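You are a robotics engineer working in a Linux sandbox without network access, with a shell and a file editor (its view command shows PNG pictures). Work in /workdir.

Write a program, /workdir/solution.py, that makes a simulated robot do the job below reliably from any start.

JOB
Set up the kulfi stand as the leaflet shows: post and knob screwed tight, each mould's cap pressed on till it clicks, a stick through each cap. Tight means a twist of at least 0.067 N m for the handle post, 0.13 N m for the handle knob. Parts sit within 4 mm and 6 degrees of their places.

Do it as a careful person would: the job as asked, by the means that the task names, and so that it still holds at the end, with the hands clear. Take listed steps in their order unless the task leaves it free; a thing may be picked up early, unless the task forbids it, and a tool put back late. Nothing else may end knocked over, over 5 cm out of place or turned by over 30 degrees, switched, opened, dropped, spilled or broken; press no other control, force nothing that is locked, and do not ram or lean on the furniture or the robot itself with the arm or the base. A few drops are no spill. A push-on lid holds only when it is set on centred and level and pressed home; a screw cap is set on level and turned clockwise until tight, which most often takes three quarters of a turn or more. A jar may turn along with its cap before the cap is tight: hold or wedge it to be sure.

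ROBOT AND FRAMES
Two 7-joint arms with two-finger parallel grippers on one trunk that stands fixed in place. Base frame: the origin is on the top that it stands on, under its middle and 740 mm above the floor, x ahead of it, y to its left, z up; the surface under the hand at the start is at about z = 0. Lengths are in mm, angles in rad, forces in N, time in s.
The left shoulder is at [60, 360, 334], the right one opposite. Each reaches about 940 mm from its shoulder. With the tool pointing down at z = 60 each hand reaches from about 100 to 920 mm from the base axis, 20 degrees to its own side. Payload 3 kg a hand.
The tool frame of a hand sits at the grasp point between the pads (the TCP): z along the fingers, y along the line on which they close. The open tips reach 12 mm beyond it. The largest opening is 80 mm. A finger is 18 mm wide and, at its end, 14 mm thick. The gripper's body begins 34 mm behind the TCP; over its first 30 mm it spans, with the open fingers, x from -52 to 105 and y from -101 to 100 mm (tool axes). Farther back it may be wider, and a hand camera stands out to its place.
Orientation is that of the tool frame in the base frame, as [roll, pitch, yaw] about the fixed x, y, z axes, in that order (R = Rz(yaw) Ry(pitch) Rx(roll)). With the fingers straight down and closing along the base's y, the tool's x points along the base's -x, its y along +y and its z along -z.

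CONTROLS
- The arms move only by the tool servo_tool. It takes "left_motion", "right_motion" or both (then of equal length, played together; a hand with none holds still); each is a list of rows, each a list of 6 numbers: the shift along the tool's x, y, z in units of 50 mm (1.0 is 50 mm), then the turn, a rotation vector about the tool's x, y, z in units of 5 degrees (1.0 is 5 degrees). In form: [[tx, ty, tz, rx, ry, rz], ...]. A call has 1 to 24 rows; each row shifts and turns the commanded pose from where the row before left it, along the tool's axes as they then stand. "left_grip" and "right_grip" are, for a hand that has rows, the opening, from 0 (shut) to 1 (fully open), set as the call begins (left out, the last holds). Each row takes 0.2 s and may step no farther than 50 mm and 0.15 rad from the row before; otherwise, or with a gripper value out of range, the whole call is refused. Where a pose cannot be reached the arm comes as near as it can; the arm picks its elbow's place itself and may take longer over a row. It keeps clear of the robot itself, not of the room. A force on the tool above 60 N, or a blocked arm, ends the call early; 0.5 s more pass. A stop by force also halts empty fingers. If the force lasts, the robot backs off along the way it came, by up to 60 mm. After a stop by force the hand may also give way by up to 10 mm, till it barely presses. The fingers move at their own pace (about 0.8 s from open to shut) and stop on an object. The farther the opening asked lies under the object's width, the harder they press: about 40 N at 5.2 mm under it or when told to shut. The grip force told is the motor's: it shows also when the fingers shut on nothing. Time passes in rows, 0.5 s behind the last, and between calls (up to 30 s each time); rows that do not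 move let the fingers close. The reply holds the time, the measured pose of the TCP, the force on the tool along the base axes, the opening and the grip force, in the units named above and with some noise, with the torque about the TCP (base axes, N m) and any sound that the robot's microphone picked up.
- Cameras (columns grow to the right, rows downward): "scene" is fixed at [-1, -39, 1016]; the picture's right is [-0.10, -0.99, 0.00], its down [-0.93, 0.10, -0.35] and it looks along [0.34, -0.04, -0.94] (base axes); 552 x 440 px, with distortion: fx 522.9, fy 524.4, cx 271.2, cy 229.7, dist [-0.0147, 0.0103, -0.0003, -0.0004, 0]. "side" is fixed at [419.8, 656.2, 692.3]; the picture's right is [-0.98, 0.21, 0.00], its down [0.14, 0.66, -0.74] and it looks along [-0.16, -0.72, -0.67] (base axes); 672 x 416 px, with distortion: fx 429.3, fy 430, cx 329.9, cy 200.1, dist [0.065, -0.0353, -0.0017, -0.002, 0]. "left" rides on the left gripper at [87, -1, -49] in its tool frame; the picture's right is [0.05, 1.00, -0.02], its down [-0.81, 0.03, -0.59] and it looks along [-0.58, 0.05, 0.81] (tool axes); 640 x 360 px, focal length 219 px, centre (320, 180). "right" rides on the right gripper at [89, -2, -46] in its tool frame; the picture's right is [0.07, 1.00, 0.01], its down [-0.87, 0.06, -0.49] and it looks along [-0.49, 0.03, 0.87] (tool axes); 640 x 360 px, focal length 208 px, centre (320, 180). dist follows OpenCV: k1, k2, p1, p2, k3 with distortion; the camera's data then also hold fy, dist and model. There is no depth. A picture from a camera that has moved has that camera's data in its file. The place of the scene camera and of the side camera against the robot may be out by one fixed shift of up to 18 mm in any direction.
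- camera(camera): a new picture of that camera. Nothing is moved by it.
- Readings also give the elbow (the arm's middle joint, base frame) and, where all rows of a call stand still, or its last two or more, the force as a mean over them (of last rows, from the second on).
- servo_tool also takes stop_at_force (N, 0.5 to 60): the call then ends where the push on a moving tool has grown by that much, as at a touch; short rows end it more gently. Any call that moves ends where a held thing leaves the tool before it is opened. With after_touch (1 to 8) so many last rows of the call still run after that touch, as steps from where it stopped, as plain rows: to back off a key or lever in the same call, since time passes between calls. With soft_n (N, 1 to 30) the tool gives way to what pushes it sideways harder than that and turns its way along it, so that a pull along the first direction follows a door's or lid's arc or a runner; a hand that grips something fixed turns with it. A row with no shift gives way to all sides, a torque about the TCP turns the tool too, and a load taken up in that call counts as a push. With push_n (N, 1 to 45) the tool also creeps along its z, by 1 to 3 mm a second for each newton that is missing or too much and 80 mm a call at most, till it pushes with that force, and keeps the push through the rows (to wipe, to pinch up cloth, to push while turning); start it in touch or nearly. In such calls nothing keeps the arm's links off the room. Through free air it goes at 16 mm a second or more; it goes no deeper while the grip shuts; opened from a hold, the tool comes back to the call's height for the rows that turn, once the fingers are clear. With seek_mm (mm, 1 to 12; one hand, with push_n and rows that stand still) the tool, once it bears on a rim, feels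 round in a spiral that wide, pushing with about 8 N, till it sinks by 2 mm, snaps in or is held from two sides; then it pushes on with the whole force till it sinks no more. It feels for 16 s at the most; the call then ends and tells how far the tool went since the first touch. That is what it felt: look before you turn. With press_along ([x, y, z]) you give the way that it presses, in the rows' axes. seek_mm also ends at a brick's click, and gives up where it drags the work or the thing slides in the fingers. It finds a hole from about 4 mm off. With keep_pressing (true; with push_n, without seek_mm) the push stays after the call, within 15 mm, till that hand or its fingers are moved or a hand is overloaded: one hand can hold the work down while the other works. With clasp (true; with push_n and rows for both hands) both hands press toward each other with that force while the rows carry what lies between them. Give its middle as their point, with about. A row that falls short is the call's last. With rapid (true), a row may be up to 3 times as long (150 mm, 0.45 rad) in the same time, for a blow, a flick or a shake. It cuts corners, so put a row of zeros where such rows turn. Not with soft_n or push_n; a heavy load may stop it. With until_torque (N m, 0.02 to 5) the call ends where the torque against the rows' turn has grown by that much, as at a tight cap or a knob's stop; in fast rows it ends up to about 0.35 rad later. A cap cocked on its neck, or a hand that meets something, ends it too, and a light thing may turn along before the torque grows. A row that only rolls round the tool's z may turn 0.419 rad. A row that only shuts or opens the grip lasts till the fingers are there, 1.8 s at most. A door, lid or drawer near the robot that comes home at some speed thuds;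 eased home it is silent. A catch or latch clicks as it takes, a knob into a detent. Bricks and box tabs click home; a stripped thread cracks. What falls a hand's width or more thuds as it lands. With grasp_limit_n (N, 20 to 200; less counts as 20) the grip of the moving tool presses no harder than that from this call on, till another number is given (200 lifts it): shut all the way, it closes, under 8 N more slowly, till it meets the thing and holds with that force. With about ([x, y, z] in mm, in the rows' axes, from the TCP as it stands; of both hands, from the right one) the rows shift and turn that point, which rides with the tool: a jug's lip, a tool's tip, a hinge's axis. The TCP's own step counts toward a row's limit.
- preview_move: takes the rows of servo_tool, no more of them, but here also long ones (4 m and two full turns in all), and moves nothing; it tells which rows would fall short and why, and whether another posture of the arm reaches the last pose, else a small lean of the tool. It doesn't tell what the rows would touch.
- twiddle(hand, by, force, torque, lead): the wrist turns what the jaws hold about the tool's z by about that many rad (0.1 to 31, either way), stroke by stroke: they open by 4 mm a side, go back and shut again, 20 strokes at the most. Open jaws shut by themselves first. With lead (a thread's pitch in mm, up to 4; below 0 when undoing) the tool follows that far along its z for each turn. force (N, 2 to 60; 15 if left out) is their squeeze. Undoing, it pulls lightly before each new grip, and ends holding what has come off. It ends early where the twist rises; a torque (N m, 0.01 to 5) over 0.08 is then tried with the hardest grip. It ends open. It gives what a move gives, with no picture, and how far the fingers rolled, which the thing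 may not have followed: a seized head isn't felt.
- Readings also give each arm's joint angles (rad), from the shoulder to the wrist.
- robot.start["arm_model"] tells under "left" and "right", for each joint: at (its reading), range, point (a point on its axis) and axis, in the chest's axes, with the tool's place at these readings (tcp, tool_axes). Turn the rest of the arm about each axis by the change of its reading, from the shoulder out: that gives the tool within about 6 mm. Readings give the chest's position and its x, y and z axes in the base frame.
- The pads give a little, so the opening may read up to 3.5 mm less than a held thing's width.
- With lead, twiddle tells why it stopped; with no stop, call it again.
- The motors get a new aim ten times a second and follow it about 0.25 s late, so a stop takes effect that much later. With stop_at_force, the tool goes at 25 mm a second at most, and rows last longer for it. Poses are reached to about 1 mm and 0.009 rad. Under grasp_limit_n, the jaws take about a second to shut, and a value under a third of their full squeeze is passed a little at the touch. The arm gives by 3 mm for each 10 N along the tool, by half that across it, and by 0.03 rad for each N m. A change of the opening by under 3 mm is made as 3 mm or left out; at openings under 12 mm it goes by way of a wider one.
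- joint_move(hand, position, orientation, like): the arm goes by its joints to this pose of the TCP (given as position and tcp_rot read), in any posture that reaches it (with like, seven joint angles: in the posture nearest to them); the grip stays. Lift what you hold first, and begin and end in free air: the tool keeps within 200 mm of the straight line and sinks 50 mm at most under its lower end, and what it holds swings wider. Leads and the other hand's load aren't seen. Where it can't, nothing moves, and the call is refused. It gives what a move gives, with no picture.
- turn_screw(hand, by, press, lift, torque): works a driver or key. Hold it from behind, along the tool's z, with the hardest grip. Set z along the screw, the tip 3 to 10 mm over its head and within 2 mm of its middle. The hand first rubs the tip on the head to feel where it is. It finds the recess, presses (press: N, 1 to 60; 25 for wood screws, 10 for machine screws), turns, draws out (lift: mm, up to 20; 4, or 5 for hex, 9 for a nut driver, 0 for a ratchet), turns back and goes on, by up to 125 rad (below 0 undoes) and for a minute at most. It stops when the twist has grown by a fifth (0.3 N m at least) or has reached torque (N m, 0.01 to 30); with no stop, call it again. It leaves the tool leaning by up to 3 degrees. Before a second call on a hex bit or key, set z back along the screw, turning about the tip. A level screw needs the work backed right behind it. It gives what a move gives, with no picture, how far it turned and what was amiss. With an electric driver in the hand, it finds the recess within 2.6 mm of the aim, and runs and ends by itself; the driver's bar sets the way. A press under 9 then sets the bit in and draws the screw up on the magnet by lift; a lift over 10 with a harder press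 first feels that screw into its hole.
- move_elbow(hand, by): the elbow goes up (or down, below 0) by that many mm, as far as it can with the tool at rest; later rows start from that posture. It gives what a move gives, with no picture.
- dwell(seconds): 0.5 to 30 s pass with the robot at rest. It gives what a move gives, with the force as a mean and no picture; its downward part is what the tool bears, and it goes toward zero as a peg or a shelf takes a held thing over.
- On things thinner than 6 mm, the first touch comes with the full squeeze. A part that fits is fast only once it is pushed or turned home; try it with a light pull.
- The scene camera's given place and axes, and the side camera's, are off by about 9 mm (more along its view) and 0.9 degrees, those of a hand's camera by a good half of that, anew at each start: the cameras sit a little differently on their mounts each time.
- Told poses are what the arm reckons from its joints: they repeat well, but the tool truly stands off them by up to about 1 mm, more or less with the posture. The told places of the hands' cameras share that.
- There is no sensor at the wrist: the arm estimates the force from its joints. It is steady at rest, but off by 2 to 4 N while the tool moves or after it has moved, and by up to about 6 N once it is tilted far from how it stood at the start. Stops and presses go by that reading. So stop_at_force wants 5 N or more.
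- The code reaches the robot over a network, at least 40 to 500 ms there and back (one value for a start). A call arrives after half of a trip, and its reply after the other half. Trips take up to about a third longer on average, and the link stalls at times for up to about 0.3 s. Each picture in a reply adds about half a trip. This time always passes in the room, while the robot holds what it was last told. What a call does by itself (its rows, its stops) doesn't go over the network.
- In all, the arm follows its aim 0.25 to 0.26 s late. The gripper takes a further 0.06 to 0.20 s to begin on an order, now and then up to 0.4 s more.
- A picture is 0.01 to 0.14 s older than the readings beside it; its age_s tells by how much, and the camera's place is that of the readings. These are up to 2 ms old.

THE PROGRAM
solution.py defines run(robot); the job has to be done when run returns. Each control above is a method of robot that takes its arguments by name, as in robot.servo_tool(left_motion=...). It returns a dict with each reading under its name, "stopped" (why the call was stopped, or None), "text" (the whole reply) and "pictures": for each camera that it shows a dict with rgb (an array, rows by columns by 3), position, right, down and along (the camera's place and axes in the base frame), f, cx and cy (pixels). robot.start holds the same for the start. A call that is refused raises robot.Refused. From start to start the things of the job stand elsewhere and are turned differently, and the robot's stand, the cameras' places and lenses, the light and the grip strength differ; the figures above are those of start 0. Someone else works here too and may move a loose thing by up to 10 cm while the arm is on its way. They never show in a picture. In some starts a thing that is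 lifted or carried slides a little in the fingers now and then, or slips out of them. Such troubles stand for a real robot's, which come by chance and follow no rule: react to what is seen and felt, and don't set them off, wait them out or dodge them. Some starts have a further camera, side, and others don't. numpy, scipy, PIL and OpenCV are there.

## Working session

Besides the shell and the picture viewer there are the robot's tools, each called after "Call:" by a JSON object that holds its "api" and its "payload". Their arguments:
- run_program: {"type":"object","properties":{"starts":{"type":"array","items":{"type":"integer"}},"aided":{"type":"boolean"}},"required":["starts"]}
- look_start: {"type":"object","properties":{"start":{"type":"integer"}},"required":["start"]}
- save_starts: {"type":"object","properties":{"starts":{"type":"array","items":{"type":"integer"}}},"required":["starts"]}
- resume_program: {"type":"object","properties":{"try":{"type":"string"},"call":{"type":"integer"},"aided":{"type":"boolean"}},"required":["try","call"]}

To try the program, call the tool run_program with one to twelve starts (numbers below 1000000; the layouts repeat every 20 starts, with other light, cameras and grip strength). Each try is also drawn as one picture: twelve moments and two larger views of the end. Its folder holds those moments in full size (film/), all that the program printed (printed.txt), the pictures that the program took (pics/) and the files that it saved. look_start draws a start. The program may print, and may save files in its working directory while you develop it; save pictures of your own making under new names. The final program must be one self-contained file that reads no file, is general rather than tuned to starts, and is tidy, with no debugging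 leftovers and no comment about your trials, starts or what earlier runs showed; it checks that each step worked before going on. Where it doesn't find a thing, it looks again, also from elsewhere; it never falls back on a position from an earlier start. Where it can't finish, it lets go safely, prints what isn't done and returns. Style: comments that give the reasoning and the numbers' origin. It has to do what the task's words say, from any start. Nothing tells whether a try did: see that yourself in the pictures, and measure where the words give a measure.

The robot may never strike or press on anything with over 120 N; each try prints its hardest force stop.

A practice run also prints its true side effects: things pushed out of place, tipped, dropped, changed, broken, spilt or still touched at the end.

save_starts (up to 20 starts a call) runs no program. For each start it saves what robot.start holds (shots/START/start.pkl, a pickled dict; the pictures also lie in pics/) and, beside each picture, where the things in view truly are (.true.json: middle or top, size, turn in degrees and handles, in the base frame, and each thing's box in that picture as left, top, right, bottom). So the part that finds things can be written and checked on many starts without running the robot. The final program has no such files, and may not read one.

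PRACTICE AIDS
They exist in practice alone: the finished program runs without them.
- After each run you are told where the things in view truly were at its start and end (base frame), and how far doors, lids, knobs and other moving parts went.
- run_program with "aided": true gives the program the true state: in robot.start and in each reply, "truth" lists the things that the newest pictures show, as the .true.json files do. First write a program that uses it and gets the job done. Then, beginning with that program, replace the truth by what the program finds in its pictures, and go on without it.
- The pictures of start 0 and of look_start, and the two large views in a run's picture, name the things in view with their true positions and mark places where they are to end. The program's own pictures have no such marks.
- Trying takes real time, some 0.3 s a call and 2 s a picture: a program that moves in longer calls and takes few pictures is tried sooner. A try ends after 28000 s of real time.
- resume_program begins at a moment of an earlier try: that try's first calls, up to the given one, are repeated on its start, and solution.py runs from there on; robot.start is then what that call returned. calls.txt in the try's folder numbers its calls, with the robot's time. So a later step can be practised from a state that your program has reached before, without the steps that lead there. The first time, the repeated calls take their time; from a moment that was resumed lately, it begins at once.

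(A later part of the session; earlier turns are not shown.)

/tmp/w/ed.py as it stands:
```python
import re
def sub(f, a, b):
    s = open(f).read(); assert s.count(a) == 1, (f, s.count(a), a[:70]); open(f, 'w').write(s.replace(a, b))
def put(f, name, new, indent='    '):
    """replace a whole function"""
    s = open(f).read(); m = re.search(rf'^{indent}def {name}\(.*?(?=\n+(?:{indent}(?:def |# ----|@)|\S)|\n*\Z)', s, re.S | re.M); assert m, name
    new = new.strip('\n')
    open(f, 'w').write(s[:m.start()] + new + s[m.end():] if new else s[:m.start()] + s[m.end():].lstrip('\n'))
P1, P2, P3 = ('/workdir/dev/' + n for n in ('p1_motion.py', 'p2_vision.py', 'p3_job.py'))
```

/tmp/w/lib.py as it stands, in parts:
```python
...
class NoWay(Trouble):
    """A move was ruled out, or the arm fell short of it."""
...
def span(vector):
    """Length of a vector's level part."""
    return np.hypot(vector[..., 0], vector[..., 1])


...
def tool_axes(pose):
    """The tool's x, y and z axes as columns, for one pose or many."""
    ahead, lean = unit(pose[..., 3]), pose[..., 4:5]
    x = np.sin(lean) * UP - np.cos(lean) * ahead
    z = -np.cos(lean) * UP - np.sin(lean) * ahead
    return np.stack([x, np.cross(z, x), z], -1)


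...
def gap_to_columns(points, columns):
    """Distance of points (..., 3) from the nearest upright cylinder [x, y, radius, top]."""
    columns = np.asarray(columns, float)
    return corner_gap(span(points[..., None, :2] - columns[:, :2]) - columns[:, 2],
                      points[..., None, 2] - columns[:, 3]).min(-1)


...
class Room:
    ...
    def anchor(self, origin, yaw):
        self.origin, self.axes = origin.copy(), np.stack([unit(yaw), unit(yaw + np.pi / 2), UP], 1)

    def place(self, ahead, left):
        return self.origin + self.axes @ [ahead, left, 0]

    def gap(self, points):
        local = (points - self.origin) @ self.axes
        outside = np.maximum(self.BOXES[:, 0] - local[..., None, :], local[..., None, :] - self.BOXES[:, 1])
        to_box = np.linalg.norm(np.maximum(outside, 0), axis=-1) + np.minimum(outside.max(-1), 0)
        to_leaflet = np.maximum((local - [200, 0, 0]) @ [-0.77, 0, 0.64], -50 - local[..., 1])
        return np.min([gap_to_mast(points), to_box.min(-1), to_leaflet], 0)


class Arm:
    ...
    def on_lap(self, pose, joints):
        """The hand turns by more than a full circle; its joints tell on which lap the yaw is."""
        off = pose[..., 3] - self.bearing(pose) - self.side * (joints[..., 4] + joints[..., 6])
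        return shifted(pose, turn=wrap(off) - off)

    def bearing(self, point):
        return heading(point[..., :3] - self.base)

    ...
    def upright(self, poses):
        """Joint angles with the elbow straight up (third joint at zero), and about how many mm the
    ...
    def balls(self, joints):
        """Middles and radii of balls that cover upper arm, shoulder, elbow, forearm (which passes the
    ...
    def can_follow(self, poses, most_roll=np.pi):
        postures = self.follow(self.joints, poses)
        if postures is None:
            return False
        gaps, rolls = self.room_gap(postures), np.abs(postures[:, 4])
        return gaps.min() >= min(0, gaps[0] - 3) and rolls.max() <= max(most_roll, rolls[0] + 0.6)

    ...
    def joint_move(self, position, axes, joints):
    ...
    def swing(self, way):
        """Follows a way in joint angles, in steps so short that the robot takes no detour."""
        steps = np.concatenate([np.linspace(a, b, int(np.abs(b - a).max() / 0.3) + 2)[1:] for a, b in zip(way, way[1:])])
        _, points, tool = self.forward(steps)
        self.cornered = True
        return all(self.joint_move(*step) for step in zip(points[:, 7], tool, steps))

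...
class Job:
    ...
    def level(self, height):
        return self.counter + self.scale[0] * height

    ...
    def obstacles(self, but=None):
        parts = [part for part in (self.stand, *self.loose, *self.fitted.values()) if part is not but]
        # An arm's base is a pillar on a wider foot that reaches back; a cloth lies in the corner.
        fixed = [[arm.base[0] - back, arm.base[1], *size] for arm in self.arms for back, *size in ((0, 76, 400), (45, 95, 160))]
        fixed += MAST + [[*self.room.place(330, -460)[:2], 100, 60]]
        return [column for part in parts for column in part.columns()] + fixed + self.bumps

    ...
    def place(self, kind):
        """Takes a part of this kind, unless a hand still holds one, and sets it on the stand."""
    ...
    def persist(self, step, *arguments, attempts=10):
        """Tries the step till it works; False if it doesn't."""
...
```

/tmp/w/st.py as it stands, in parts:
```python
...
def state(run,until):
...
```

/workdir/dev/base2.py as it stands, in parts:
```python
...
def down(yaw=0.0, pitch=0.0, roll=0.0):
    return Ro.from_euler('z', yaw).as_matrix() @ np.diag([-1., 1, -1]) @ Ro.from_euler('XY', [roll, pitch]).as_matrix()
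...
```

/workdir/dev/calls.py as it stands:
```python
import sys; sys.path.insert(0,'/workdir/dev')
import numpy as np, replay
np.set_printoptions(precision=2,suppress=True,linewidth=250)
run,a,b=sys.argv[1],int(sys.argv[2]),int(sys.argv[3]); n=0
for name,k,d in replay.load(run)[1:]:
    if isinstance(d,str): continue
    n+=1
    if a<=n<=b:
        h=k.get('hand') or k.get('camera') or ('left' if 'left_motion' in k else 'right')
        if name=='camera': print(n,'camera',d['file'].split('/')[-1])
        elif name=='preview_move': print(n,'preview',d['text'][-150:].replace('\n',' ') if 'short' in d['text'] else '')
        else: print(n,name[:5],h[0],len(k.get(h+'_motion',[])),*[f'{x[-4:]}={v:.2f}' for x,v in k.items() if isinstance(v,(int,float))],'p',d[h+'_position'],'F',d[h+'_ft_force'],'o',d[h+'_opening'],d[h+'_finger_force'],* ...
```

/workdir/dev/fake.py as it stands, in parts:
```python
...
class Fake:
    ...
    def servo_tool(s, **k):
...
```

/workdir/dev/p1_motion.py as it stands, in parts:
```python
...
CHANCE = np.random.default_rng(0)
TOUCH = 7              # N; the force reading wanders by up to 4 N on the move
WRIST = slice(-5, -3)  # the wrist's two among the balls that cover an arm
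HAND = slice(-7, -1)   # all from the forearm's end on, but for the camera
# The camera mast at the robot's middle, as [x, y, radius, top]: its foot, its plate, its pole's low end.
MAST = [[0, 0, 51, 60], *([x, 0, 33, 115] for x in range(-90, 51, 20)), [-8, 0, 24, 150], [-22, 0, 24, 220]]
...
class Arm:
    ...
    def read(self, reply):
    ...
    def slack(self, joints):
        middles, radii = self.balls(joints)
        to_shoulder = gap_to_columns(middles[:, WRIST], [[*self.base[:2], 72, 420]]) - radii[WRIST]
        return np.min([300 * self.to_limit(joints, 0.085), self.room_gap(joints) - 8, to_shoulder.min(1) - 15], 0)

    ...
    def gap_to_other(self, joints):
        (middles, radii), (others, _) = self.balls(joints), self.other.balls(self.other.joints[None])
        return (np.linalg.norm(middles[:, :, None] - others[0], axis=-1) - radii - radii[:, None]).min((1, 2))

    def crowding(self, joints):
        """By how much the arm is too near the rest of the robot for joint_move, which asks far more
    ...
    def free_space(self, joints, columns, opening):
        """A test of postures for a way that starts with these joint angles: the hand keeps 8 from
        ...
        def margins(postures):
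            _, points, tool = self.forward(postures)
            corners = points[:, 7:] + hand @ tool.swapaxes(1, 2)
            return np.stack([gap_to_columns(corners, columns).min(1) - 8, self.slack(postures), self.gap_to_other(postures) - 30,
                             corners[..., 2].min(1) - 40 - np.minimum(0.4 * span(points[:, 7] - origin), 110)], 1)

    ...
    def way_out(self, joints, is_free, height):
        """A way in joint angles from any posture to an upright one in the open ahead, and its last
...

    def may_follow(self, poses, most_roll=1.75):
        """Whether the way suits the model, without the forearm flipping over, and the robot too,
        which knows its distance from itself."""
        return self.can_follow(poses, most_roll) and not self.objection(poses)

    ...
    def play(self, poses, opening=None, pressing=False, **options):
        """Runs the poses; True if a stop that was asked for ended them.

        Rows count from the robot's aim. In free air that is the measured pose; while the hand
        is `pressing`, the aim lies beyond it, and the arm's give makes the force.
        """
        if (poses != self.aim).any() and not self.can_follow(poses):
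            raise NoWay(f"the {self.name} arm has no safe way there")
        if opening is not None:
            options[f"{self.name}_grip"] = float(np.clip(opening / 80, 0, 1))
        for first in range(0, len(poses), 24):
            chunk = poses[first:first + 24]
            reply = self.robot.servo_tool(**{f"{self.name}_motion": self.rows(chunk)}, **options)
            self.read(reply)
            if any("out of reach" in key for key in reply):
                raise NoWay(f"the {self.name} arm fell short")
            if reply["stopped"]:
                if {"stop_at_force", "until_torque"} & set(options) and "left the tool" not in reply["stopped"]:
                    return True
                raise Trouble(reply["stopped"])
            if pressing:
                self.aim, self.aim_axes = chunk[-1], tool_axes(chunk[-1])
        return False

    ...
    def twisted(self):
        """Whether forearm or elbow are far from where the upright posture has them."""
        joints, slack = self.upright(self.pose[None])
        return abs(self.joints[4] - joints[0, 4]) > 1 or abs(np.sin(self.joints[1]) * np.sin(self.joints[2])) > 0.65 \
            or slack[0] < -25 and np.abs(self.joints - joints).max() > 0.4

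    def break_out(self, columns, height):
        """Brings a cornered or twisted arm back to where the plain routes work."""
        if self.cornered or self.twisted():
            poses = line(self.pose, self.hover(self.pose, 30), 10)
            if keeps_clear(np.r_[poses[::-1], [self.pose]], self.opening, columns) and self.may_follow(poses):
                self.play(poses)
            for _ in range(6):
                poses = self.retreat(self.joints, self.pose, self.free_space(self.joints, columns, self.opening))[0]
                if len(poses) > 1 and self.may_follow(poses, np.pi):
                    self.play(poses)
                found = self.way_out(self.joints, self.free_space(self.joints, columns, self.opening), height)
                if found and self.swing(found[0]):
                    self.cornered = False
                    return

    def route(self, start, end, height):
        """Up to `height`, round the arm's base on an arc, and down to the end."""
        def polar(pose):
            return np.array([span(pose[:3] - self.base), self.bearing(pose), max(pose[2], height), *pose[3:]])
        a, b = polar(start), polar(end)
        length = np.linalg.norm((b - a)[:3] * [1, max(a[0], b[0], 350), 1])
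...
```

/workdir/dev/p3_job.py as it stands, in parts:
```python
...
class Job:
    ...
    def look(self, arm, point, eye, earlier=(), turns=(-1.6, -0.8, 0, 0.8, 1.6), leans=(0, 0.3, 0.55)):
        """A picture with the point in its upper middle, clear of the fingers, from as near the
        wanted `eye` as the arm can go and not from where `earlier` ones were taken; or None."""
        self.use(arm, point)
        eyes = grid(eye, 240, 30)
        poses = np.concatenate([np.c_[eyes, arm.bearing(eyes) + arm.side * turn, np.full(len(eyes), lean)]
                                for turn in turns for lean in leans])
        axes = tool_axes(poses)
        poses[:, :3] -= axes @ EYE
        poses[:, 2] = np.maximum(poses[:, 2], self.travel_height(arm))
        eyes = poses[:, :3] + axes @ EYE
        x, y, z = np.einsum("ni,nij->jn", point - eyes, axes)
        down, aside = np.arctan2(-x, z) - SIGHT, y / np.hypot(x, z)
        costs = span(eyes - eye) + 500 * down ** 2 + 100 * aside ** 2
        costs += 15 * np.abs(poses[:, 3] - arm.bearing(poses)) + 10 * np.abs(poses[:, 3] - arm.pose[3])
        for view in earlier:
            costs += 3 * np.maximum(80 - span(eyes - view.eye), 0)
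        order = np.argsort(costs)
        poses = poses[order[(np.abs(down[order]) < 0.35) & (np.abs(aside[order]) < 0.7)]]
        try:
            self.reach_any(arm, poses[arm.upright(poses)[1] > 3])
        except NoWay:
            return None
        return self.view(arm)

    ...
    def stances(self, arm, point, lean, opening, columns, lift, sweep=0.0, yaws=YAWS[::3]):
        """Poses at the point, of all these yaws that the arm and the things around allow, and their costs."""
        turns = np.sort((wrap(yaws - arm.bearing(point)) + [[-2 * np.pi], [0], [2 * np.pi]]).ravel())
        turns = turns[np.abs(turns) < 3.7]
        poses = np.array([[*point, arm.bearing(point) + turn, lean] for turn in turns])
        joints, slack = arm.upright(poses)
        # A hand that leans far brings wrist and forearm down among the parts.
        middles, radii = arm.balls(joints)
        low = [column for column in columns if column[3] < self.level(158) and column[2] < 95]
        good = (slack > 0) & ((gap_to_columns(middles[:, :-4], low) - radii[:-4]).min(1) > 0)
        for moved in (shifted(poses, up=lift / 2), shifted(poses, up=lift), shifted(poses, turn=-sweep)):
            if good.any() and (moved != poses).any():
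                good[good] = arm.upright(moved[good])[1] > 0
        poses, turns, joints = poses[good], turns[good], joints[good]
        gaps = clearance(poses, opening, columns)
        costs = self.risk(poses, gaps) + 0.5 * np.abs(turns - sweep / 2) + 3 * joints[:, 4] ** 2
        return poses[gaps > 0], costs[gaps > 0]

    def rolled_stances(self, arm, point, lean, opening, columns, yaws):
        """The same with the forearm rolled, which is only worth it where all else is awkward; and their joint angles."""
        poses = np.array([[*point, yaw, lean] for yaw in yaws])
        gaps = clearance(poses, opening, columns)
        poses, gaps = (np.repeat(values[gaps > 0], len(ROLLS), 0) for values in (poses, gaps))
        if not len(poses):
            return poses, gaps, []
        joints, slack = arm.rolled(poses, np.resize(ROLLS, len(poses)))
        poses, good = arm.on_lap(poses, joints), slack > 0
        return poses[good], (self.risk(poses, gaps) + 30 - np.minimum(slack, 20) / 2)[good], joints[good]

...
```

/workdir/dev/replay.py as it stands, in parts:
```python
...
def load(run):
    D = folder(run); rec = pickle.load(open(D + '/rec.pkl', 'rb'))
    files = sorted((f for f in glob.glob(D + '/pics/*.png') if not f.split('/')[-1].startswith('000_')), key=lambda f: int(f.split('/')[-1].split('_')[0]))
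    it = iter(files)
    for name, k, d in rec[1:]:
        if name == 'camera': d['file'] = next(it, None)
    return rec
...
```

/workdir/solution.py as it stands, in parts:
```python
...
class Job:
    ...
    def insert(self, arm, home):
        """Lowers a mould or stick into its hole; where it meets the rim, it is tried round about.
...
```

```bash
cd /workdir; grep -E "TROUBLE|choose_grasp|nearest" runs/048_start1004/log.txt | sed -E 's/the commanded pose is now the measured one//; s/ +/ /g' | cut -c1-210 | grep -B2 TROUBLE
```

```text
[113 191s] < choose_grasp left False post[205.79 325.17 4.76] (V,V,V) = [205.79 325.17 73.86 0. 0.9 ] 
[223 377s] < nearest knob [167.51 301.56 17.01] = [167.54 301.5 4.2 0. 0. 0. ] 0.65 
[229 377s] !! TROUBLE the left hand can't get at a knob that way in choose_grasp
[250 420s] < nearest knob [167.54 301.5 17.29] = [167.54 301.5 4.2 0. 0. 0. ] 0.65 
[254 420s] !! TROUBLE the right hand can't get at a knob that way in choose_grasp
[272 456s] < nearest knob [167.54 301.5 17.29] = [167.41 301.45 4.72 0. 0. 0. ] 0.62 
[286 456s] !! TROUBLE the left hand can't get at a knob that way in choose_grasp
[307 520s] < nearest knob [167.41 301.45 17.81] = [167.13 300.95 5.64 0. 0. 0. ] 0.55 
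[319 520s] < choose_grasp right True knob[167.13 300.95 5.64] (V,V,V) = [167.13 300.95 30.76 -0.7 1. ] ROLLED [-0.07 1.58 1.38 1.92 -0.25 0.81 1.57]
[331 550s] !! TROUBLE stopped in row 8 (right hand): the arm was blocked (hand on something outside); in take/_checked_play/play
[357 596s] < nearest knob [167.13 300.95 18.72] = [167.3 301.28 5.38 0. 0. 0. ] 0.55 
[370 596s] < choose_grasp right True knob[167.3 301.28 5.38] (V,V,V) = [167.3 301.28 30.5 -0.7 1. ] ROLLED [-0.09 1.33 1.31 2.09 0.07 0.43 1.44]
[384 630s] !! TROUBLE stopped in row 10 (right hand): the arm was blocked (hand on something outside); in take/_checked_play/play
--
[761 1197s] < choose_grasp left False mould[318.1 508.46 5.31] (V,V,V) = [318.1 508.46 91.16 0.52 0.6 ] 
[834 1302s] < nearest cap [ 57.69 -98.5 6.99] = [ 58.25 -99.05 -2.62 -0.03 -0. 0. ] 0.81 
[834 1302s] !! TROUBLE the right hand can't get at a cap that way in choose_grasp
--
[984 1514s] < nearest cap [ 343.24 -150.6 16.54] = [ 343.15 -150.46 6.39 -0.02 -0.02 0. ] 0.98 
[986 1514s] < choose_grasp right False cap[ 343.15 -150.46 6.39] (V,V,V) = [ 342.86 -150.15 23.11 1.88 0.45] 
[989 1521s] !! TROUBLE a cap is no longer where it was in take
[1001 1539s] !! TROUBLE a cap is no longer where it was in nearest
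--
[1058 1616s] < nearest cap [ 312.87 -296.32 17.41] = [ 313.2 -296.7 6.76 -0.01 -0. 0. ] 0.96 
[1060 1616s] < choose_grasp right False cap[ 313.2 -296.7 6.76] (V,V,V) = [ 313.14 -296.49 23.47 0.13 0.45] 
[1078 1643s] !! TROUBLE the stand has been moved in bring/check
```

```bash
cd /workdir; awk '{ if (match($0,/^\[[0-9]+/)) n=substr($0,2,RLENGTH-1)+0; if (n>=85 && n<=123) print }' runs/048_start1008/log.txt | sed -E 's/ +/ /g' | cut -c1-230; python3 dev/calls.py 048_start1008 112 123 q | cut -c1-200
```

```text
[86 151s] < survey left [296.25 152.19 42.5 ] = 3 post (129,87,0:0.87) | mould (323,291,1:0.99) (256,84,1:0.98) (273,31,1:0.97) (186,243,1:0.65)
[98 171s] < survey left [150.71 115.9 42.5 ] = 3 post (129,87,1:0.97) | knob (34,106,-8:0.72) | mould (323,291,1:0.99) (255,85,2:0.97) (273,31,2:0.96) (186,242,2:0.91)
[109 192s] < retreat [ 2.23 -0.52 0.07 2.86 -0.53 1.09 -0.85] [-71.9 93.9 234. -3.46 0.55] = left 4 [-90.85 123.26 224.35 -3.43 0.65] crowd [-0.]
[111 194s] < way_out [ 2.27 -0.46 0.19 2.84 -0.49 1.17 -0.71] 186.24 = left 4
[114 214s] < swing [ 0.9 -0.47 0. 2.91 0. 0.7 -0.75] = False [ 0.45 0.95 2.82 2.46 -1.52 1.42 0.53]
[114 214s] < retreat [ 0.45 0.95 2.82 2.46 -1.52 1.42 0.53] [-297. 172.9 622.1 -2.38 -1.09] = left 1 [-297. 172.9 622.1 -2.38 -1.09] crowd [-0.]
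[114 214s] < way_out [ 0.45 0.95 2.82 2.46 -1.52 1.42 0.53] 186.24 = left None
[114 214s] < retreat [ 0.45 0.95 2.82 2.46 -1.52 1.42 0.53] [-297. 172.9 622.1 -2.38 -1.09] = left 1 [-297. 172.9 622.1 -2.38 -1.09] crowd [-0.]
[114 214s] < way_out [ 0.45 0.95 2.82 2.46 -1.52 1.42 0.53] 186.24 = left None
[114 214s] < retreat [ 0.45 0.95 2.82 2.46 -1.52 1.42 0.53] [-297. 172.9 622.1 -2.38 -1.09] = left 1 [-297. 172.9 622.1 -2.38 -1.09] crowd [-0.]
[114 214s] < way_out [ 0.45 0.95 2.82 2.46 -1.52 1.42 0.53] 186.24 = left None
[114 214s] < retreat [ 0.45 0.95 2.82 2.46 -1.52 1.42 0.53] [-297. 172.9 622.1 -2.38 -1.09] = left 1 [-297. 172.9 622.1 -2.38 -1.09] crowd [-0.]
[114 214s] < way_out [ 0.45 0.95 2.82 2.46 -1.52 1.42 0.53] 186.24 = left None
[114 214s] < retreat [ 0.45 0.95 2.82 2.46 -1.52 1.42 0.53] [-297. 172.9 622.1 -2.38 -1.09] = left 1 [-297. 172.9 622.1 -2.38 -1.09] crowd [-0.]
[114 214s] < way_out [ 0.45 0.95 2.82 2.46 -1.52 1.42 0.53] 186.24 = left None
[115 214s] robot says no left [ 20.7 54.43 243. -2.29 0. ] row 11,12,13,14,15,16,17 (row 11: the arm would meet the robot's body; short by 6.0 mm and 0.017 rad; another posture of the arm reaches the last pos
[116 214s] robot says no left [ 99.28 89.88 203.93 -0.01 0.55] row 12 (row 12: the arm would meet the robot's body; short by 3.0 mm and 0.017 rad; another posture of the arm reaches the last pose)
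[117 214s] robot says no left [ 96.84 69.31 219.09 -0.82 0.3 ] row 10,11 (row 10: the arm would meet the robot's body; short by 14.0 mm and 0.052 rad; another posture of the arm reaches the last pose)
[118 214s] robot says no left [ 85.11 80.6 219.09 -1.48 0.3 ] row 11,12,13 (row 11: the arm would meet the robot's body; short by 28.0 mm and 0.087 rad; another posture of the arm reaches the last pose)
[119 214s] robot says no left [ 69.26 62.53 219.09 -2.17 0.3 ] row 11,12,13,14,15,16,17,18 (row 11: the arm would meet the robot's body; short by 23.0 mm and 0.052 rad; another posture of the arm reaches the last
[120 214s] robot says no left [ 69.26 62.53 219.09 -2.17 0.3 ] row 5,6,7,8,9,10,11,12,13,14,15,16,17,18,19,20,21,22,23,24 (row 5: the arm would meet the robot's body; short by 43.0 mm and 0.087 rad; another postu
[121 214s] REFUSED servo_tool row 1 steps farther than a row can; nothing moved
[121 214s] > recover
[122 249s] joints off left [-297. 172.9 622.1 -2.38 -1.09] [ 0.54 1.14 2.69 2.45 -1.36 1.2 1.11] [ 0.45 0.95 2.82 2.46 -1.52 1.42 0.53]
[123 249s] REFUSED servo_tool row 1 steps farther than a row can; nothing moved
[123 249s] > recover
112 joint l 0 p [-184.1, 91.8, 334.7] F [-0.1, 1.3, -2.8] o 79.9 0.1 q [ 2.12 -0.7   0.36  2.76 -0.3   0.92 -0.62]  
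113 joint l 0 p [-250.6, 104.0, 481.5] F [0.1, 2.0, -1.8] o 79.9 0.0 q [ 2.02 -0.94  0.49  2.67 -0.14  0.68 -0.49]  
114 joint l 0 p [-297.0, 172.9, 622.1] F [-1.6, -0.7, -0.9] o 79.9 0.0 q [ 0.45  0.95  2.82  2.46 -1.52  1.42  0.53]  
115 preview  12, 13, 14, 15, 16, 17 (row 11: the arm would meet the robot's body; short by 6.0 mm and 0.017 rad; another posture of the arm reaches the last pose)
116 preview ould fall short: row 12 (row 12: the arm would meet the robot's body; short by 3.0 mm and 0.017 rad; another posture of the arm reaches the last pose)
117 preview fall short: row 10, 11 (row 10: the arm would meet the robot's body; short by 14.0 mm and 0.052 rad; another posture of the arm reaches the last pose)
118 preview  short: row 11, 12, 13 (row 11: the arm would meet the robot's body; short by 28.0 mm and 0.087 rad; another posture of the arm reaches the last pose)
119 preview 13, 14, 15, 16, 17, 18 (row 11: the arm would meet the robot's body; short by 23.0 mm and 0.052 rad; another posture of the arm reaches the last pose)
120 preview  19, 20, 21, 22, 23, 24 (row 5: the arm would meet the robot's body; short by 43.0 mm and 0.087 rad; another posture of the arm reaches the last pose)
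121 preview 
122 servo l 3 p [-297.1, 172.9, 622.0] F [-1.6, -0.6, -1.1] o 79.9 0.1 q [ 0.45  0.95  2.82  2.46 -1.52  1.42  0.53]  
123 preview 
```

```bash
cd /workdir; python3 dev/calls.py 048_start1004 326 336 q | cut -c1-200; python3 dev/calls.py 048_start1004 382 386 q | cut -c1-200; dev/ev 048_start1004 385 8 'TROUBLE|choose_grasp|seize.*=|lower|nearest|swing'; dev/ev 048_start1004 1060 12 'TROUBLE|choose_grasp|seize.*=|lower|nearest|track'; ls runs/048_start1004/film
```

```text
326 joint r 0 p [334.0, 174.1, 146.9] F [-0.4, -0.6, -1.0] o 43.9 0.0 q [-0.06  0.92  1.07  1.98  0.06  0.8   1.38]  
327 joint r 0 p [286.4, 205.1, 152.6] F [-0.4, -0.5, -0.5] o 43.9 0.0 q [-0.08  1.15  1.19  1.96 -0.05  0.79  1.49]  
328 joint r 0 p [242.6, 231.3, 167.3] F [-0.7, -1.8, -0.8] o 43.9 0.1 q [-0.07  1.32  1.27  1.94 -0.1   0.79  1.49]  
329 joint r 0 p [213.9, 251.1, 190.1] F [-0.4, -1.2, -0.7] o 43.9 0.0 q [-0.06  1.52  1.36  1.92 -0.18  0.81  1.51]  
330 preview 
331 servo r 11 p [210.0, 268.2, 109.8] F [-1.9, -0.6, 0.7] o 43.9 0.0 q [ 0.02  1.47  1.21  1.99 -0.14  0.43  1.47] STOP 
332 servo r 3 p [209.8, 268.3, 110.0] F [-1.9, -0.7, 0.8] o 43.9 0.1 q [ 0.02  1.47  1.21  1.99 -0.14  0.43  1.47]  
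333 preview 
334 servo r 4 p [208.8, 268.8, 139.9] F [-1.5, 0.1, -0.7] o 43.9 0.2 q [ 0.    1.42  1.24  2.02 -0.11  0.43  1.51]  
335 preview 
336 servo r 5 p [235.1, 266.1, 190.3] F [-1.5, -1.5, -1.5] o 43.9 0.0 q [-0.08  1.49  1.34  2.   -0.08  0.55  1.5 ]  
382 joint r 0 p [235.4, 253.1, 191.2] F [-1.8, -1.9, -0.6] o 43.9 0.0 q [-0.09  1.3   1.3   2.09  0.12  0.43  1.41]  
383 preview 
384 servo r 11 p [197.1, 271.8, 88.0] F [0.2, -1.6, -1.0] o 43.9 0.0 q [0.17 1.24 1.1  2.03 0.1  0.28 1.41] STOP 
385 servo r 3 p [197.3, 271.6, 88.1] F [0.1, -1.6, -1.0] o 43.9 0.0 q [0.17 1.24 1.1  2.03 0.1  0.28 1.41]  
386 preview 
[397] < swing [0.34 0.09 0. 2.23 0.31 1.25 0.48] = True [0.28 0.09 0.05 2.23 0.3 1.25 0.48]
[413] < nearest knob [167.3 301.2 18.4] = [167.5 301.3 4.29 0. 0. 0.] 0.60 
[423] < choose_grasp left False knob[167.5 301.3 4.29] = [167.5 301.3 29.4 -0.7 1.] 
[432] < seize left [167.4 302.2 29.9 -0.7 1.] open 30.7 upright 1.00
[452] < lower left [284.1 111.2 168.2 -0.52 1.] 16 = -3.69
[547] < nearest mould [371.0 325.2 49.5] = [370.5 325.3 5.47 0. 0. 0.] 0.98 
[549] < choose_grasp left False mould[370.5 325.3 5.47] = [370.5 325.3 86.4 0.26 0.45] 
[558] < seize left [370.2 325.3 87.3 0.26 0.45] open 43.9 upright 0.45
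[1060] < choose_grasp right False cap[313.2 -296.7 6.76] = [313.1 -296.4 23.4 0.13 0.45] 
[1068] < seize right [313.4 -296.2 23. 0.13 0.45] open 48.5 upright 0.46
[1076] < track_stand = 0.40 [285.4 110.5 -2.83 32.0] 
[1078] < track_stand = 3.78 [284.6 112.2 -2.83 33.7] 
[1078] !! TROUBLE the stand has been moved in bring/check
[1086] < track_stand = 3.63 [285.0 110.3 -2.83 32.0] 
[1095] < lower right [228.2 140.5 103.4 1.57 0.48] 14 = -0.05
[1106] < track_stand = 0.54 [285.3 110.6 -2.83 31.9] 
[1125] < nearest cap [57.9 -98.6 7.5] = [58.2 -98.6 -3.11 -0.02 -0. 0.] 0.88 
[1127] < choose_grasp left False cap[58.2 -98.6 -3.11] = [58.1 -98.2 13.8 -0.79 0.6] 
[1136] < seize left [58.1 -98.2 13.2 -0.79 0.6] open 49.5 upright 0.62
[1144] < track_stand = 0.73 [285.4 111. -2.83 32.2] 
00_0s.png
01_62s.png
02_118s.png
03_216s.png
04_337s.png
05_520s.png
06_755s.png
07_931s.png
08_1146s.png
09_1490s.png
10_1833s.png
11_2169s.png
```

```bash
cd /workdir; python3 dev/calls.py 048_start1008 98 111 q | cut -c1-220; cat > /tmp/w/t8.py <<'E'
from st import *
j=state('048_start1008',114); a=j.left
a.read(replay.load('048_start1008')[-1][2]) if 0 else None
print(a.joints,a.pose,a.twisted(),a.crowding(a.joints[None]),a.slack(a.joints[None]),a.gap_to_other(a.joints[None]))
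q=np.array([0.45,0.95,2.82,2.46,-1.52,1.42,0.53])
print(a.limits.T, a.crowding(q[None]),a.slack(q[None]))
for i in range(3):
    r=a.way_out(q,a.free_space(q,j.obstacles(),80),186); print(r and r[0])
E
cd /tmp/w; time python3 t8.py; sed -n 286,298p /workdir/dev/p1_motion.py
```

```text
98 camera 120_left.png
99 joint l 0 p [220.0, 82.7, 204.2] F [0.8, 1.1, -0.5] o 79.9 0.0 q [ 1.1  -0.14 -0.05  2.56 -0.01  1.28  0.  ]  
100 preview 
101 servo l 14 grip=1.00 p [-102.3, 136.6, 219.2] F [0.2, 0.0, -0.4] o 79.9 0.0 q [ 1.72 -0.56  0.51  2.83  0.27  1.14 -0.23]  
102 camera 125_left.png
103 joint l 0 p [-102.4, 136.5, 219.2] F [-0.1, 0.0, -0.6] o 79.9 0.1 q [ 1.93 -0.52  0.29  2.84  0.15  1.11 -0.13]  
104 joint l 0 p [-102.2, 136.4, 218.9] F [0.2, -0.3, -1.0] o 79.9 0.1 q [ 2.15 -0.5   0.06  2.84  0.03  1.1  -0.02]  
105 preview 
106 servo l 14 grip=1.00 p [-72.3, 94.1, 204.0] F [-1.6, 1.1, -1.2] o 79.9 0.0 q [ 2.22 -0.43  0.07  2.88 -0.58  1.   -0.79]  
107 camera 130_left.png
108 preview 
109 servo l 4 p [-71.9, 93.9, 234.0] F [-0.7, 1.2, -2.4] o 79.9 0.0 q [ 2.23 -0.52  0.07  2.86 -0.53  1.09 -0.85]  
110 preview 
111 servo l 4 p [-92.0, 123.0, 224.4] F [-0.6, -0.3, -1.3] o 79.9 0.0 q [ 2.27 -0.46  0.19  2.84 -0.49  1.17 -0.71]  
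[ 0.45  0.95  2.82  2.46 -1.52  1.42  0.53] [-297.    172.9   622.1    -2.38   -1.09] False [-0.] [-14.] [386.44]
[[-2.86 -1.73 -2.86  0.1  -2.86 -0.58 -3.65]
 [ 2.86  1.73  2.86  3.04  2.86  3.12  2.08]] [-0.] [-12.8]
None
None
None

    def crowding(self, joints):
        """By how much the arm is too near the rest of the robot for joint_move, which asks far more
        room than rows do: 60 from the mast, 85 from the other arm, 105 from the bases."""
        middles, radii = self.balls(joints)
        own, other = (gap_to_columns(middles, [[*arm.base[:2], 72, 420]]) - radii for arm in (self, self.other))
        gaps = [(gap_to_mast(middles) - radii).min(1) - 60, self.gap_to_other(joints) - 85,
                own[:, HAND].min(1) - 105, other.min(1) - 105]
        return -np.minimum(gaps, 0).sum(0)

    def to_limit(self, joints, margins=0.015):
        return (np.minimum(joints - self.limits[:, 0], self.limits[:, 1] - joints) - margins).min(1)

real	2m41.636s
user	2m32.514s
sys	0m15.396s
```

```bash
cd /workdir; cat > /tmp/w/t4.py <<'E'
import sys,types; sys.path[:0]=['/workdir/dev','/tmp/w']
import numpy as np, replay, lib as M
np.set_printoptions(precision=2,suppress=True,linewidth=200)
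rec=replay.load('048_start1004'); r=types.SimpleNamespace(start=rec[0][2]); j=M.Job(r); n=0
j.room.anchor(np.array([285.,110,0]),0.0)
for name,k,d in rec[1:]:
    if isinstance(d,str): continue
    n+=1
    for a in j.arms:
        if a.name+'_joint angles' in d: a.read(d)
    if n in(329,331,384):
        a=j.right; print(n,a.pose,d['stopped'],'left',j.left.pose); m,rad=a.balls(a.joints[None]); print(np.c_[m[0],rad,j.room.gap(m[0])-rad][7:].round(0))
E
python3 /tmp/w/t4.py; grep "find_stand =" runs/048_start1004/log.txt; python3 dev/calls.py 048_start1004 290 360 | grep camera
```

```text
329 [213.9  251.1  190.1   -0.46   1.32] None left [273.4 909.8 300.5   1.2   0.2]
[[ 448. -234.  320.   60.  157.]
 [ 417. -131.  296.   60.  182.]
 [ 401.  -39.  205.   45.  151.]
 [ 369.   73.  174.   56.  145.]
 [ 354.   85.  247.   56.  203.]
 [ 422.  149.  251.   50.  159.]
 [ 331.  194.  225.   45.  217.]
 [ 302.  288.  207.   35.  239.]
 [ 239.  159.  207.   35.  198.]
 [ 252.  232.  295.   25.  304.]]
331 [210.   268.2  109.8   -0.68   1.2 ] stopped in row 8 (right hand): the arm was blocked (hand on something outside); the commanded pose is now the measured one left [273.4  909.8  300.5    1.2    0.19]
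[[ 434. -207.  316.   60.  171.]
 [ 392. -114.  276.   60.  189.]
 [ 365.  -42.  171.   45.  157.]
 [ 319.   58.  121.   56.  149.]
 [ 302.   80.  192.   56.  188.]
 [ 383.  127.  197.   50.  154.]
 [ 307.  189.  159.   45.  193.]
 [ 302.  286.  134.   35.  192.]
 [ 212.  174.  132.   35.  170.]
 [ 233.  248.  218.   25.  269.]]
384 [197.1  271.8   88.    -0.72   1.03] stopped in row 10 (right hand): the arm was blocked (hand on something outside); the commanded pose is now the measured one left [273.2  910.2  300.3    1.2    0.19]
[[ 405. -158.  387.   60.  200.]
 [ 360.  -77.  329.   60.  245.]
 [ 334.  -27.  211.   45.  206.]
 [ 287.   59.  142.   56.  157.]
 [ 266.   93.  207.   56.  166.]
 [ 350.  134.  212.   50.  190.]
 [ 283.  195.  158.   45.  211.]
 [ 286.  288.  122.   35.  196.]
 [ 191.  181.  121.   35.  161.]
 [ 205.  263.  200.   25.  261.]]
[7 21s] < find_stand = [282.   109.    -5.     0.     0.     0.52] [1.1]  room 2
297 camera 338_right.png
304 camera 345_right.png
307 camera 348_right.png
347 camera 390_right.png
353 camera 397_right.png
357 camera 401_right.png
```

View /workdir/runs/048_start1004/film/05_520s.png

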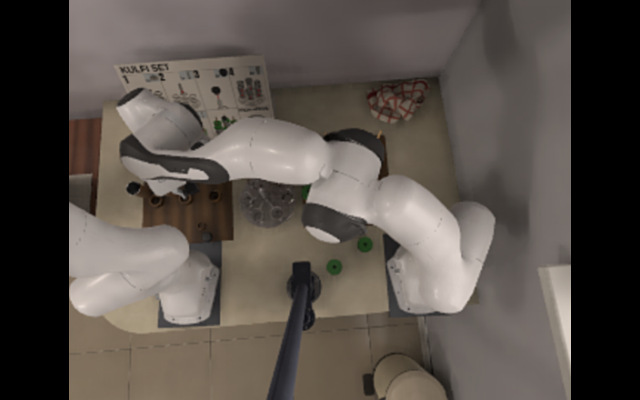

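```bash
cd /workdir; cat > /tmp/w/sw.py <<'E'
import sys,glob,pickle,types; sys.path[:0]=['/workdir/dev','/tmp/w']
import numpy as np
np.set_printoptions(precision=2,suppress=True,linewidth=200)
behind=0;looks=0
for D in sorted(glob.glob('/workdir/runs/0[34][0-9]*')):
    try: rec=pickle.load(open(D+'/rec.pkl','rb'))
    except Exception: continue
    pos={h:np.array(rec[0][2][h+'_position']) for h in('left','right')}; n=0; cur=[]; out=[]; b=0
    for name,k,d in rec[1:]:
        ref=isinstance(d,str); n+=not ref
        if name=='joint_move' and np.linalg.norm(pos[k['hand']]-k['position'])>3:
            bad='R' if ref else 'X' if np.abs(np.array(d[k['hand']+'_joint angles'])-k['like']).max()>.6 else ''
            cur.append((k['position'],bad))
        elif cur:
            P=np.array([c[0] for c in cur]); out.append(f"{len(cur)}:z{P[:,2].max():.0f},x{P[:,0].min():.0f}{cur[-1][1]}"); cur=[]
        if name=='camera' and k['camera'] in pos:
            p=pos[k['camera']]; looks+=1
            if p[0]<70 and abs(p[1])<360: behind+=1; b+=1
        if ref: continue
        for h in pos:
            if h+'_position' in d: pos[h]=np.array(d[h+'_position'])
    if out or b: print(D.split('/')[-1],'behind',b,*out)
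print(behind,looks)
E
python3 /tmp/w/sw.py | tail -48 | cut -c1-220
```

```text
036_start86 behind 0 7:z155,x172R 7:z189,x181 3:z183,x188R 2:z234,x326 4:z199,x246R 4:z282,x321 6:z138,x169R 6:z205,x175 3:z183,x188R 2:z235,x326 7:z156,x193R 6:z189,x227 6:z310,x340 2:z300,x339 2:z299,x337 2:z300,x338 2
038_start55 behind 34 7:z713,x-251 9:z748,x-243 13:z914,x-348 8:z253,x72 10:z232,x87 10:z232,x50 11:z220,x46 10:z771,x-278 8:z202,x85 9:z200,x76 8:z203,x53 9:z196,x68 11:z199,x33 9:z219,x215 2:z268,x510
038_start71 behind 1 2:z218,x242
039_start55 behind 14 11:z789,x-332 11:z824,x-246 9:z194,x100 1:z86,x2R 1:z102,x-55R
039_start71 behind 3 2:z224,x243 2:z282,x390 2:z264,x390
039_start86 behind 0 2:z187,x247R
040_start71 behind 5 2:z220,x244 2:z218,x244 2:z211,x254 2:z268,x390 1:z206,x390
041_start71 behind 3 2:z218,x242 7:z210,x96
042_start20 behind 1
042_start21 behind 2
042_start22 behind 3 2:z214,x501
042_start27 behind 1
043_start142 behind 0 9:z249,x218
043_start143 behind 0 2:z222,x390
043_start144 behind 39 7:z213,x104 8:z225,x185
043_start146 behind 1 5:z244,x263 6:z190,x287
043_start147 behind 2 6:z342,x390
043_start148 behind 16
043_start149 behind 2 6:z218,x315
043_start151 behind 3 8:z241,x326 9:z243,x340 10:z205,x96 9:z215,x131
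043_start152 behind 1
043_start153 behind 1 9:z226,x336 9:z253,x402 7:z228,x288 6:z235,x324
043_start155 behind 4 12:z661,x-142 10:z575,x-133
044_start20 behind 3
044_start21 behind 2
044_start24 behind 11 2:z231,x203 1:z215,x510
044_start25 behind 2
044_start26 behind 0 2:z296,x340 1:z296,x340 1:z296,x340
046_start40 behind 2
046_start47 behind 5
046_start48 behind 16 3:z283,x270 3:z283,x269
046_start50 behind 17 9:z262,x320 9:z298,x415 3:z221,x340
046_start51 behind 3 4:z204,x365 4:z204,x281 6:z215,x324 6:z222,x310
046_start52 behind 4 2:z292,x323 2:z293,x323 3:z331,x428 4:z294,x340
047_start149 behind 11 7:z222,x321 1:z204,x390 1:z204,x390 1:z204,x390 1:z204,x390 1:z204,x390 1:z204,x390 8:z223,x494 6:z217,x390
047_start150 behind 0 2:z211,x333 1:z226,x340 1:z226,x340
047_start61 behind 6 2:z211,x300 3:z211,x370 2:z224,x296
047_start62 behind 8 6:z287,x235 3:z334,x340
047_start65 behind 2 2:z204,x426 3:z211,x465 8:z276,x522 6:z250,x340 5:z190,x353 5:z288,x340
048_start1000 behind 1
048_start1001 behind 2 5:z296,x377 2:z211,x265
048_start1003 behind 0 2:z227,x390
048_start1004 behind 3 8:z202,x214 8:z230,x282 10:z191,x235 8:z227,x253 1:z227,x340
048_start1006 behind 1 2:z249,x334 8:z205,x313 8:z190,x340
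048_start1007 behind 2 1:z277,x465
048_start1008 behind 3 3:z622,x-297X
048_start1009 behind 4 5:z222,x329
572 20624
```

```bash
cd /workdir; cat > /tmp/w/e3.py <<'E'
from ed import *
sub(P1,'''    def crowding(self, joints):''','''    def gap_to_things(self, joints, columns):
        """Of the arm down to its wrist, which a hand that leans far brings down among the parts."""
        middles, radii = self.balls(joints)
        things = [column for column in columns if span(column[:3] - self.base) > 60]
        return (gap_to_columns(middles[:, LINKS], things) - radii[LINKS]).min(1)

    def crowding(self, joints):''')
sub(P1,'''WRIST = slice(-5, -3)  # the wrist's two among the balls that cover an arm
HAND = slice(-7, -1)   # all from the forearm's end on, but for the camera
''','''# Of the balls that cover an arm: all but the gripper's; the wrist's; those from the forearm's end to the gripper.
LINKS, WRIST, HAND = slice(-4), slice(-5, -3), slice(-7, -1)
''')
sub(P1,'''TOUCH = 7              # N;''','''TOUCH = 7  # N;''')
sub(P1,'''            return np.stack([gap_to_columns(corners, columns).min(1) - 8, self.slack(postures), self.gap_to_other(postures) - 30,
''','''            return np.stack([gap_to_columns(corners, columns).min(1) - 8, self.gap_to_things(postures, columns) - 15,
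                             self.slack(postures), self.gap_to_other(postures) - 30,
''')
sub(P3,'''        # A hand that leans far brings wrist and forearm down among the parts.
        middles, radii = arm.balls(joints)
        low = [column for column in columns if column[3] < self.level(158) and column[2] < 95]
        good = (slack > 0) & ((gap_to_columns(middles[:, :-4], low) - radii[:-4]).min(1) > 0)
''','''        good = (slack > 0) & (arm.gap_to_things(joints, columns) > 0)
''')
sub(P3,'''        poses, good = arm.on_lap(poses, joints), slack > 0
''','''        poses, good = arm.on_lap(poses, joints), (slack > 0) & (arm.gap_to_things(joints, columns) > 15)
''')
sub(P1,'''        if (poses != self.aim).any() and not self.can_follow(poses):
            raise NoWay(f"the {self.name} arm has no safe way there")
''','''        if (poses != self.aim).any():
            if not self.can_follow(poses):
                raise NoWay(f"the {self.name} arm has no safe way there")
            self.level_jaws()
''')
sub(P1,'''    def may_follow(self,''','''    def level_jaws(self):
        """A swing that was cut short leaves them aslant, by up to 90 degrees."""
        turn = Rotation.from_matrix(self.aim_axes.T @ tool_axes(self.aim)).as_rotvec(degrees=True)
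        if np.linalg.norm(turn) > 2:
            self.read(self.robot.servo_tool(**{f"{self.name}_motion": [[0, 0, 0, *(turn / 5 / 12).tolist()]] * 12}))

    def may_follow(self,''')
sub(P1,'''                if found and self.swing(found[0]):
                    self.cornered = False
                    return
''','''                if found and self.swing(found[0]):
                    self.cornered = False
                    return
                # Left to find its own way, the robot may sink by 50; so that is only done from high up.
                ahead = np.array([*(self.base + [330, 0, height + 100]), 0, 0])
                if self.pose[2] > height + 100 and self.joint_move(ahead[:3], tool_axes(ahead), self.upright(ahead[None])[0][0]):
                    self.cornered = False
                    return
''')
sub(P3,'''        poses = poses[order[(np.abs(down[order]) < 0.35) & (np.abs(aside[order]) < 0.7)]]
''','''        # Behind the gap between its base and the mast, an arm has no room to turn round.
        poses = poses[order[((np.abs(down) < 0.35) & (np.abs(aside) < 0.7) & (arm.side * arm.bearing(poses) > -1.65))[order]]]
''')
E
cd /tmp/w && python3 e3.py && cd /workdir && dev/build; cp /tmp/w/exp.py /tmp/w/exp_drop.py; cat > /tmp/w/exp.py <<'E'


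def run(robot):
    job = Job(robot)
    job.stand.place[:3] = 247, -119, -7
    job.stand.likeness = 1
    job.room.anchor(np.array([247., -119, 0]), np.radians(14))
    job.left.cornered = True
    job.persist(job.recover, attempts=2)
    print(job.left.pose, job.left.joints, job.left.cornered)
E
grep "find_stand =" runs/048_start1008/log.txt; dev/bexp; grep -B3 -A1 TROUBLE runs/048_start1001/log.txt | cut -c1-200
```

```text
1952 /tmp/w/lib.py
[7 21s] < find_stand = [ 250.   -117.     -5.      0.      0.      0.79] [1.06]  room 14
[915 1336s] < nearest cap [ 206.18 -221.79    9.14] = [ 206.68 -221.8    -1.45    0.     -0.      0.  ] 0.94 
[917 1336s] < choose_grasp right False cap[ 206.68 -221.8    -1.45] (V,V,V) = [ 206.6  -221.89   16.88   -0.83    0.9 ] 
[923 1348s] > seize right cap[ 206.56 -221.9    -1.78] [ 206.59 -221.82   16.54   -0.83    0.9 ]
[924 1348s] !! TROUBLE the right arm fell short in seize/_felt/feel/_checked_play/play
[924 1348s] > recover
```

```bash
cd /workdir; grep -n "joint_move" runs/048_start1008/calls.txt | tail -4 | cut -c1-200
```

```text
104:104 181.9 s joint_move
112:112 206.2 s joint_move
113:113 207.7 s joint_move
114:114 214.0 s joint_move
```

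```bash
cd /workdir; grep -c "job.left.cornered = True" solution.py; python3 dev/calls.py 048_start1001 916 926 q | cut -c1-220; python3 - <<'E'
import sys; sys.path.insert(0,'/workdir/dev')
import replay
for run,N in(('048_start1001',924),('047_start150',504)):
    n=0
    for name,k,d in replay.load(run)[1:]:
        if isinstance(d,str): continue
        n+=1
        if n==N: print({a:b for a,b in d.items() if 'reach' in a})
E
```

```text
1
916 preview 
917 preview 
918 preview 
919 servo r 18 grip=0.79 p [206.2, -221.6, 39.4] F [1.1, 0.2, -0.5] o 63.6 0.1 q [ 0.62  0.25 -0.32  2.92  1.17  0.96 -0.05]  
920 camera 979_right.png
921 servo r 2 p [207.4, -221.7, 39.5] F [0.5, 0.2, -0.6] o 63.6 0.2 q [ 0.62  0.25 -0.33  2.92  1.16  0.96 -0.05]  
922 servo r 2 p [207.4, -221.7, 39.5] F [0.6, 0.2, -0.4] o 63.6 0.1 q [ 0.62  0.25 -0.33  2.92  1.16  0.96 -0.05]  
923 servo r 2 p [207.4, -221.7, 39.5] F [0.3, 0.1, -0.3] o 63.6 0.0 q [ 0.62  0.25 -0.33  2.92  1.16  0.96 -0.05]  
924 servo r 5 orce=7.00 p [207.1, -221.8, 38.3] F [0.7, 0.5, 0.0] o 63.6 0.1 q [ 0.62  0.26 -0.32  2.92  1.17  0.97 -0.05]  
925 servo r 3 p [207.2, -221.8, 38.4] F [0.8, 0.5, 0.0] o 63.6 0.0 q [ 0.62  0.26 -0.32  2.92  1.17  0.96 -0.05]  
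926 preview 
{'right hand out of reach, approached as far as the arm can': "row 1 (row 1: the arm would meet the robot's body; short by 4.0 mm and 0.0 rad)"}
{'left hand out of reach, approached as far as the arm can': "row 1 (row 1: the arm would meet the robot's body; short by 5.0 mm and 0.0 rad)"}
```

Call:
{"api": "resume_program", "payload": {"try": "048_start1008", "call": 114}}

```text
start 1008: the program ran to its end; ended at 240 s after 5 calls; force stops 0; side effects: none; picture: runs/049_start1008/film.png
truly, at the start (base frame, mm): kulfi stand middle [247.0, -119.0, 27.0], turned -76.0 degrees; kulfi mould middle [186.0, 242.0, 45.0], turned -134.0 degrees; kulfi stick middle [425.0, -242.0, 67.0], turned 104.0 degrees; kulfi mould middle [255.0, 85.0, 45.0], turned -103.0 degrees; kulfi stick middle [435.0, -281.0, 67.0], turned 104.0 degrees; kulfi mould middle [369.0, -40.0, 36.0], turned -22.0 degrees; kulfi stick middle [445.0, -321.0, 67.0], turned 104.0 degrees; kulfi mould middle [322.0, 291.0, 45.0], turned 112.0 degrees; kulfi stick middle [455.0, -360.0, 67.0], turned 104.0 degrees; kulfi mould middle [273.0, 31.0, 45.0], turned 20.0 degrees; kulfi stick middle [465.0, -400.0, 67.0], turned 104.0 degrees; kulfi mould middle [394.0, -113.0, 36.0], turned -71.0 degrees; kulfi stick middle [475.0, -439.0, 67.0], turned 104.0 degrees; handle post middle [129.0, 87.0, 45.0], turned -99.0 degrees; handle knob middle [34.0, 106.0, 6.0], turned -27.0 degrees; kulfi mould cap middle [223.0, -370.0, 10.0], turned 139.0 degrees
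truly, at the end (base frame, mm): kulfi stand middle [247.0, -119.0, 27.0], turned -76.0 degrees; kulfi mould middle [186.0, 242.0, 45.0], turned -134.0 degrees; kulfi stick middle [425.0, -242.0, 67.0], turned 104.0 degrees; kulfi mould middle [255.0, 85.0, 45.0], turned -103.0 degrees; kulfi stick middle [435.0, -281.0, 67.0], turned 104.0 degrees; kulfi mould middle [369.0, -40.0, 36.0], turned -22.0 degrees; kulfi stick middle [445.0, -321.0, 67.0], turned 104.0 degrees; kulfi mould middle [322.0, 291.0, 45.0], turned 112.0 degrees; kulfi stick middle [455.0, -360.0, 67.0], turned 104.0 degrees; kulfi mould middle [273.0, 31.0, 45.0], turned 20.0 degrees; kulfi stick middle [465.0, -400.0, 67.0], turned 104.0 degrees; kulfi mould middle [394.0, -113.0, 36.0], turned -71.0 degrees; kulfi stick middle [475.0, -439.0, 67.0], turned 104.0 degrees; handle post middle [129.0, 87.0, 45.0], turned -99.0 degrees; handle knob middle [34.0, 106.0, 6.0], turned -27.0 degrees; kulfi mould cap middle [223.0, -370.0, 10.0], turned 139.0 degrees
[390.3 360.3 331.2  -0.   -0. ] [ 0.   -0.7  -0.01  2.72 -0.    1.12  0.  ] False
```

```bash
cd /workdir; dev/build; mkdir -p dev/old6; cp dev/p?_*.py dev/old6/
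```

```text
1952 /tmp/w/lib.py
```

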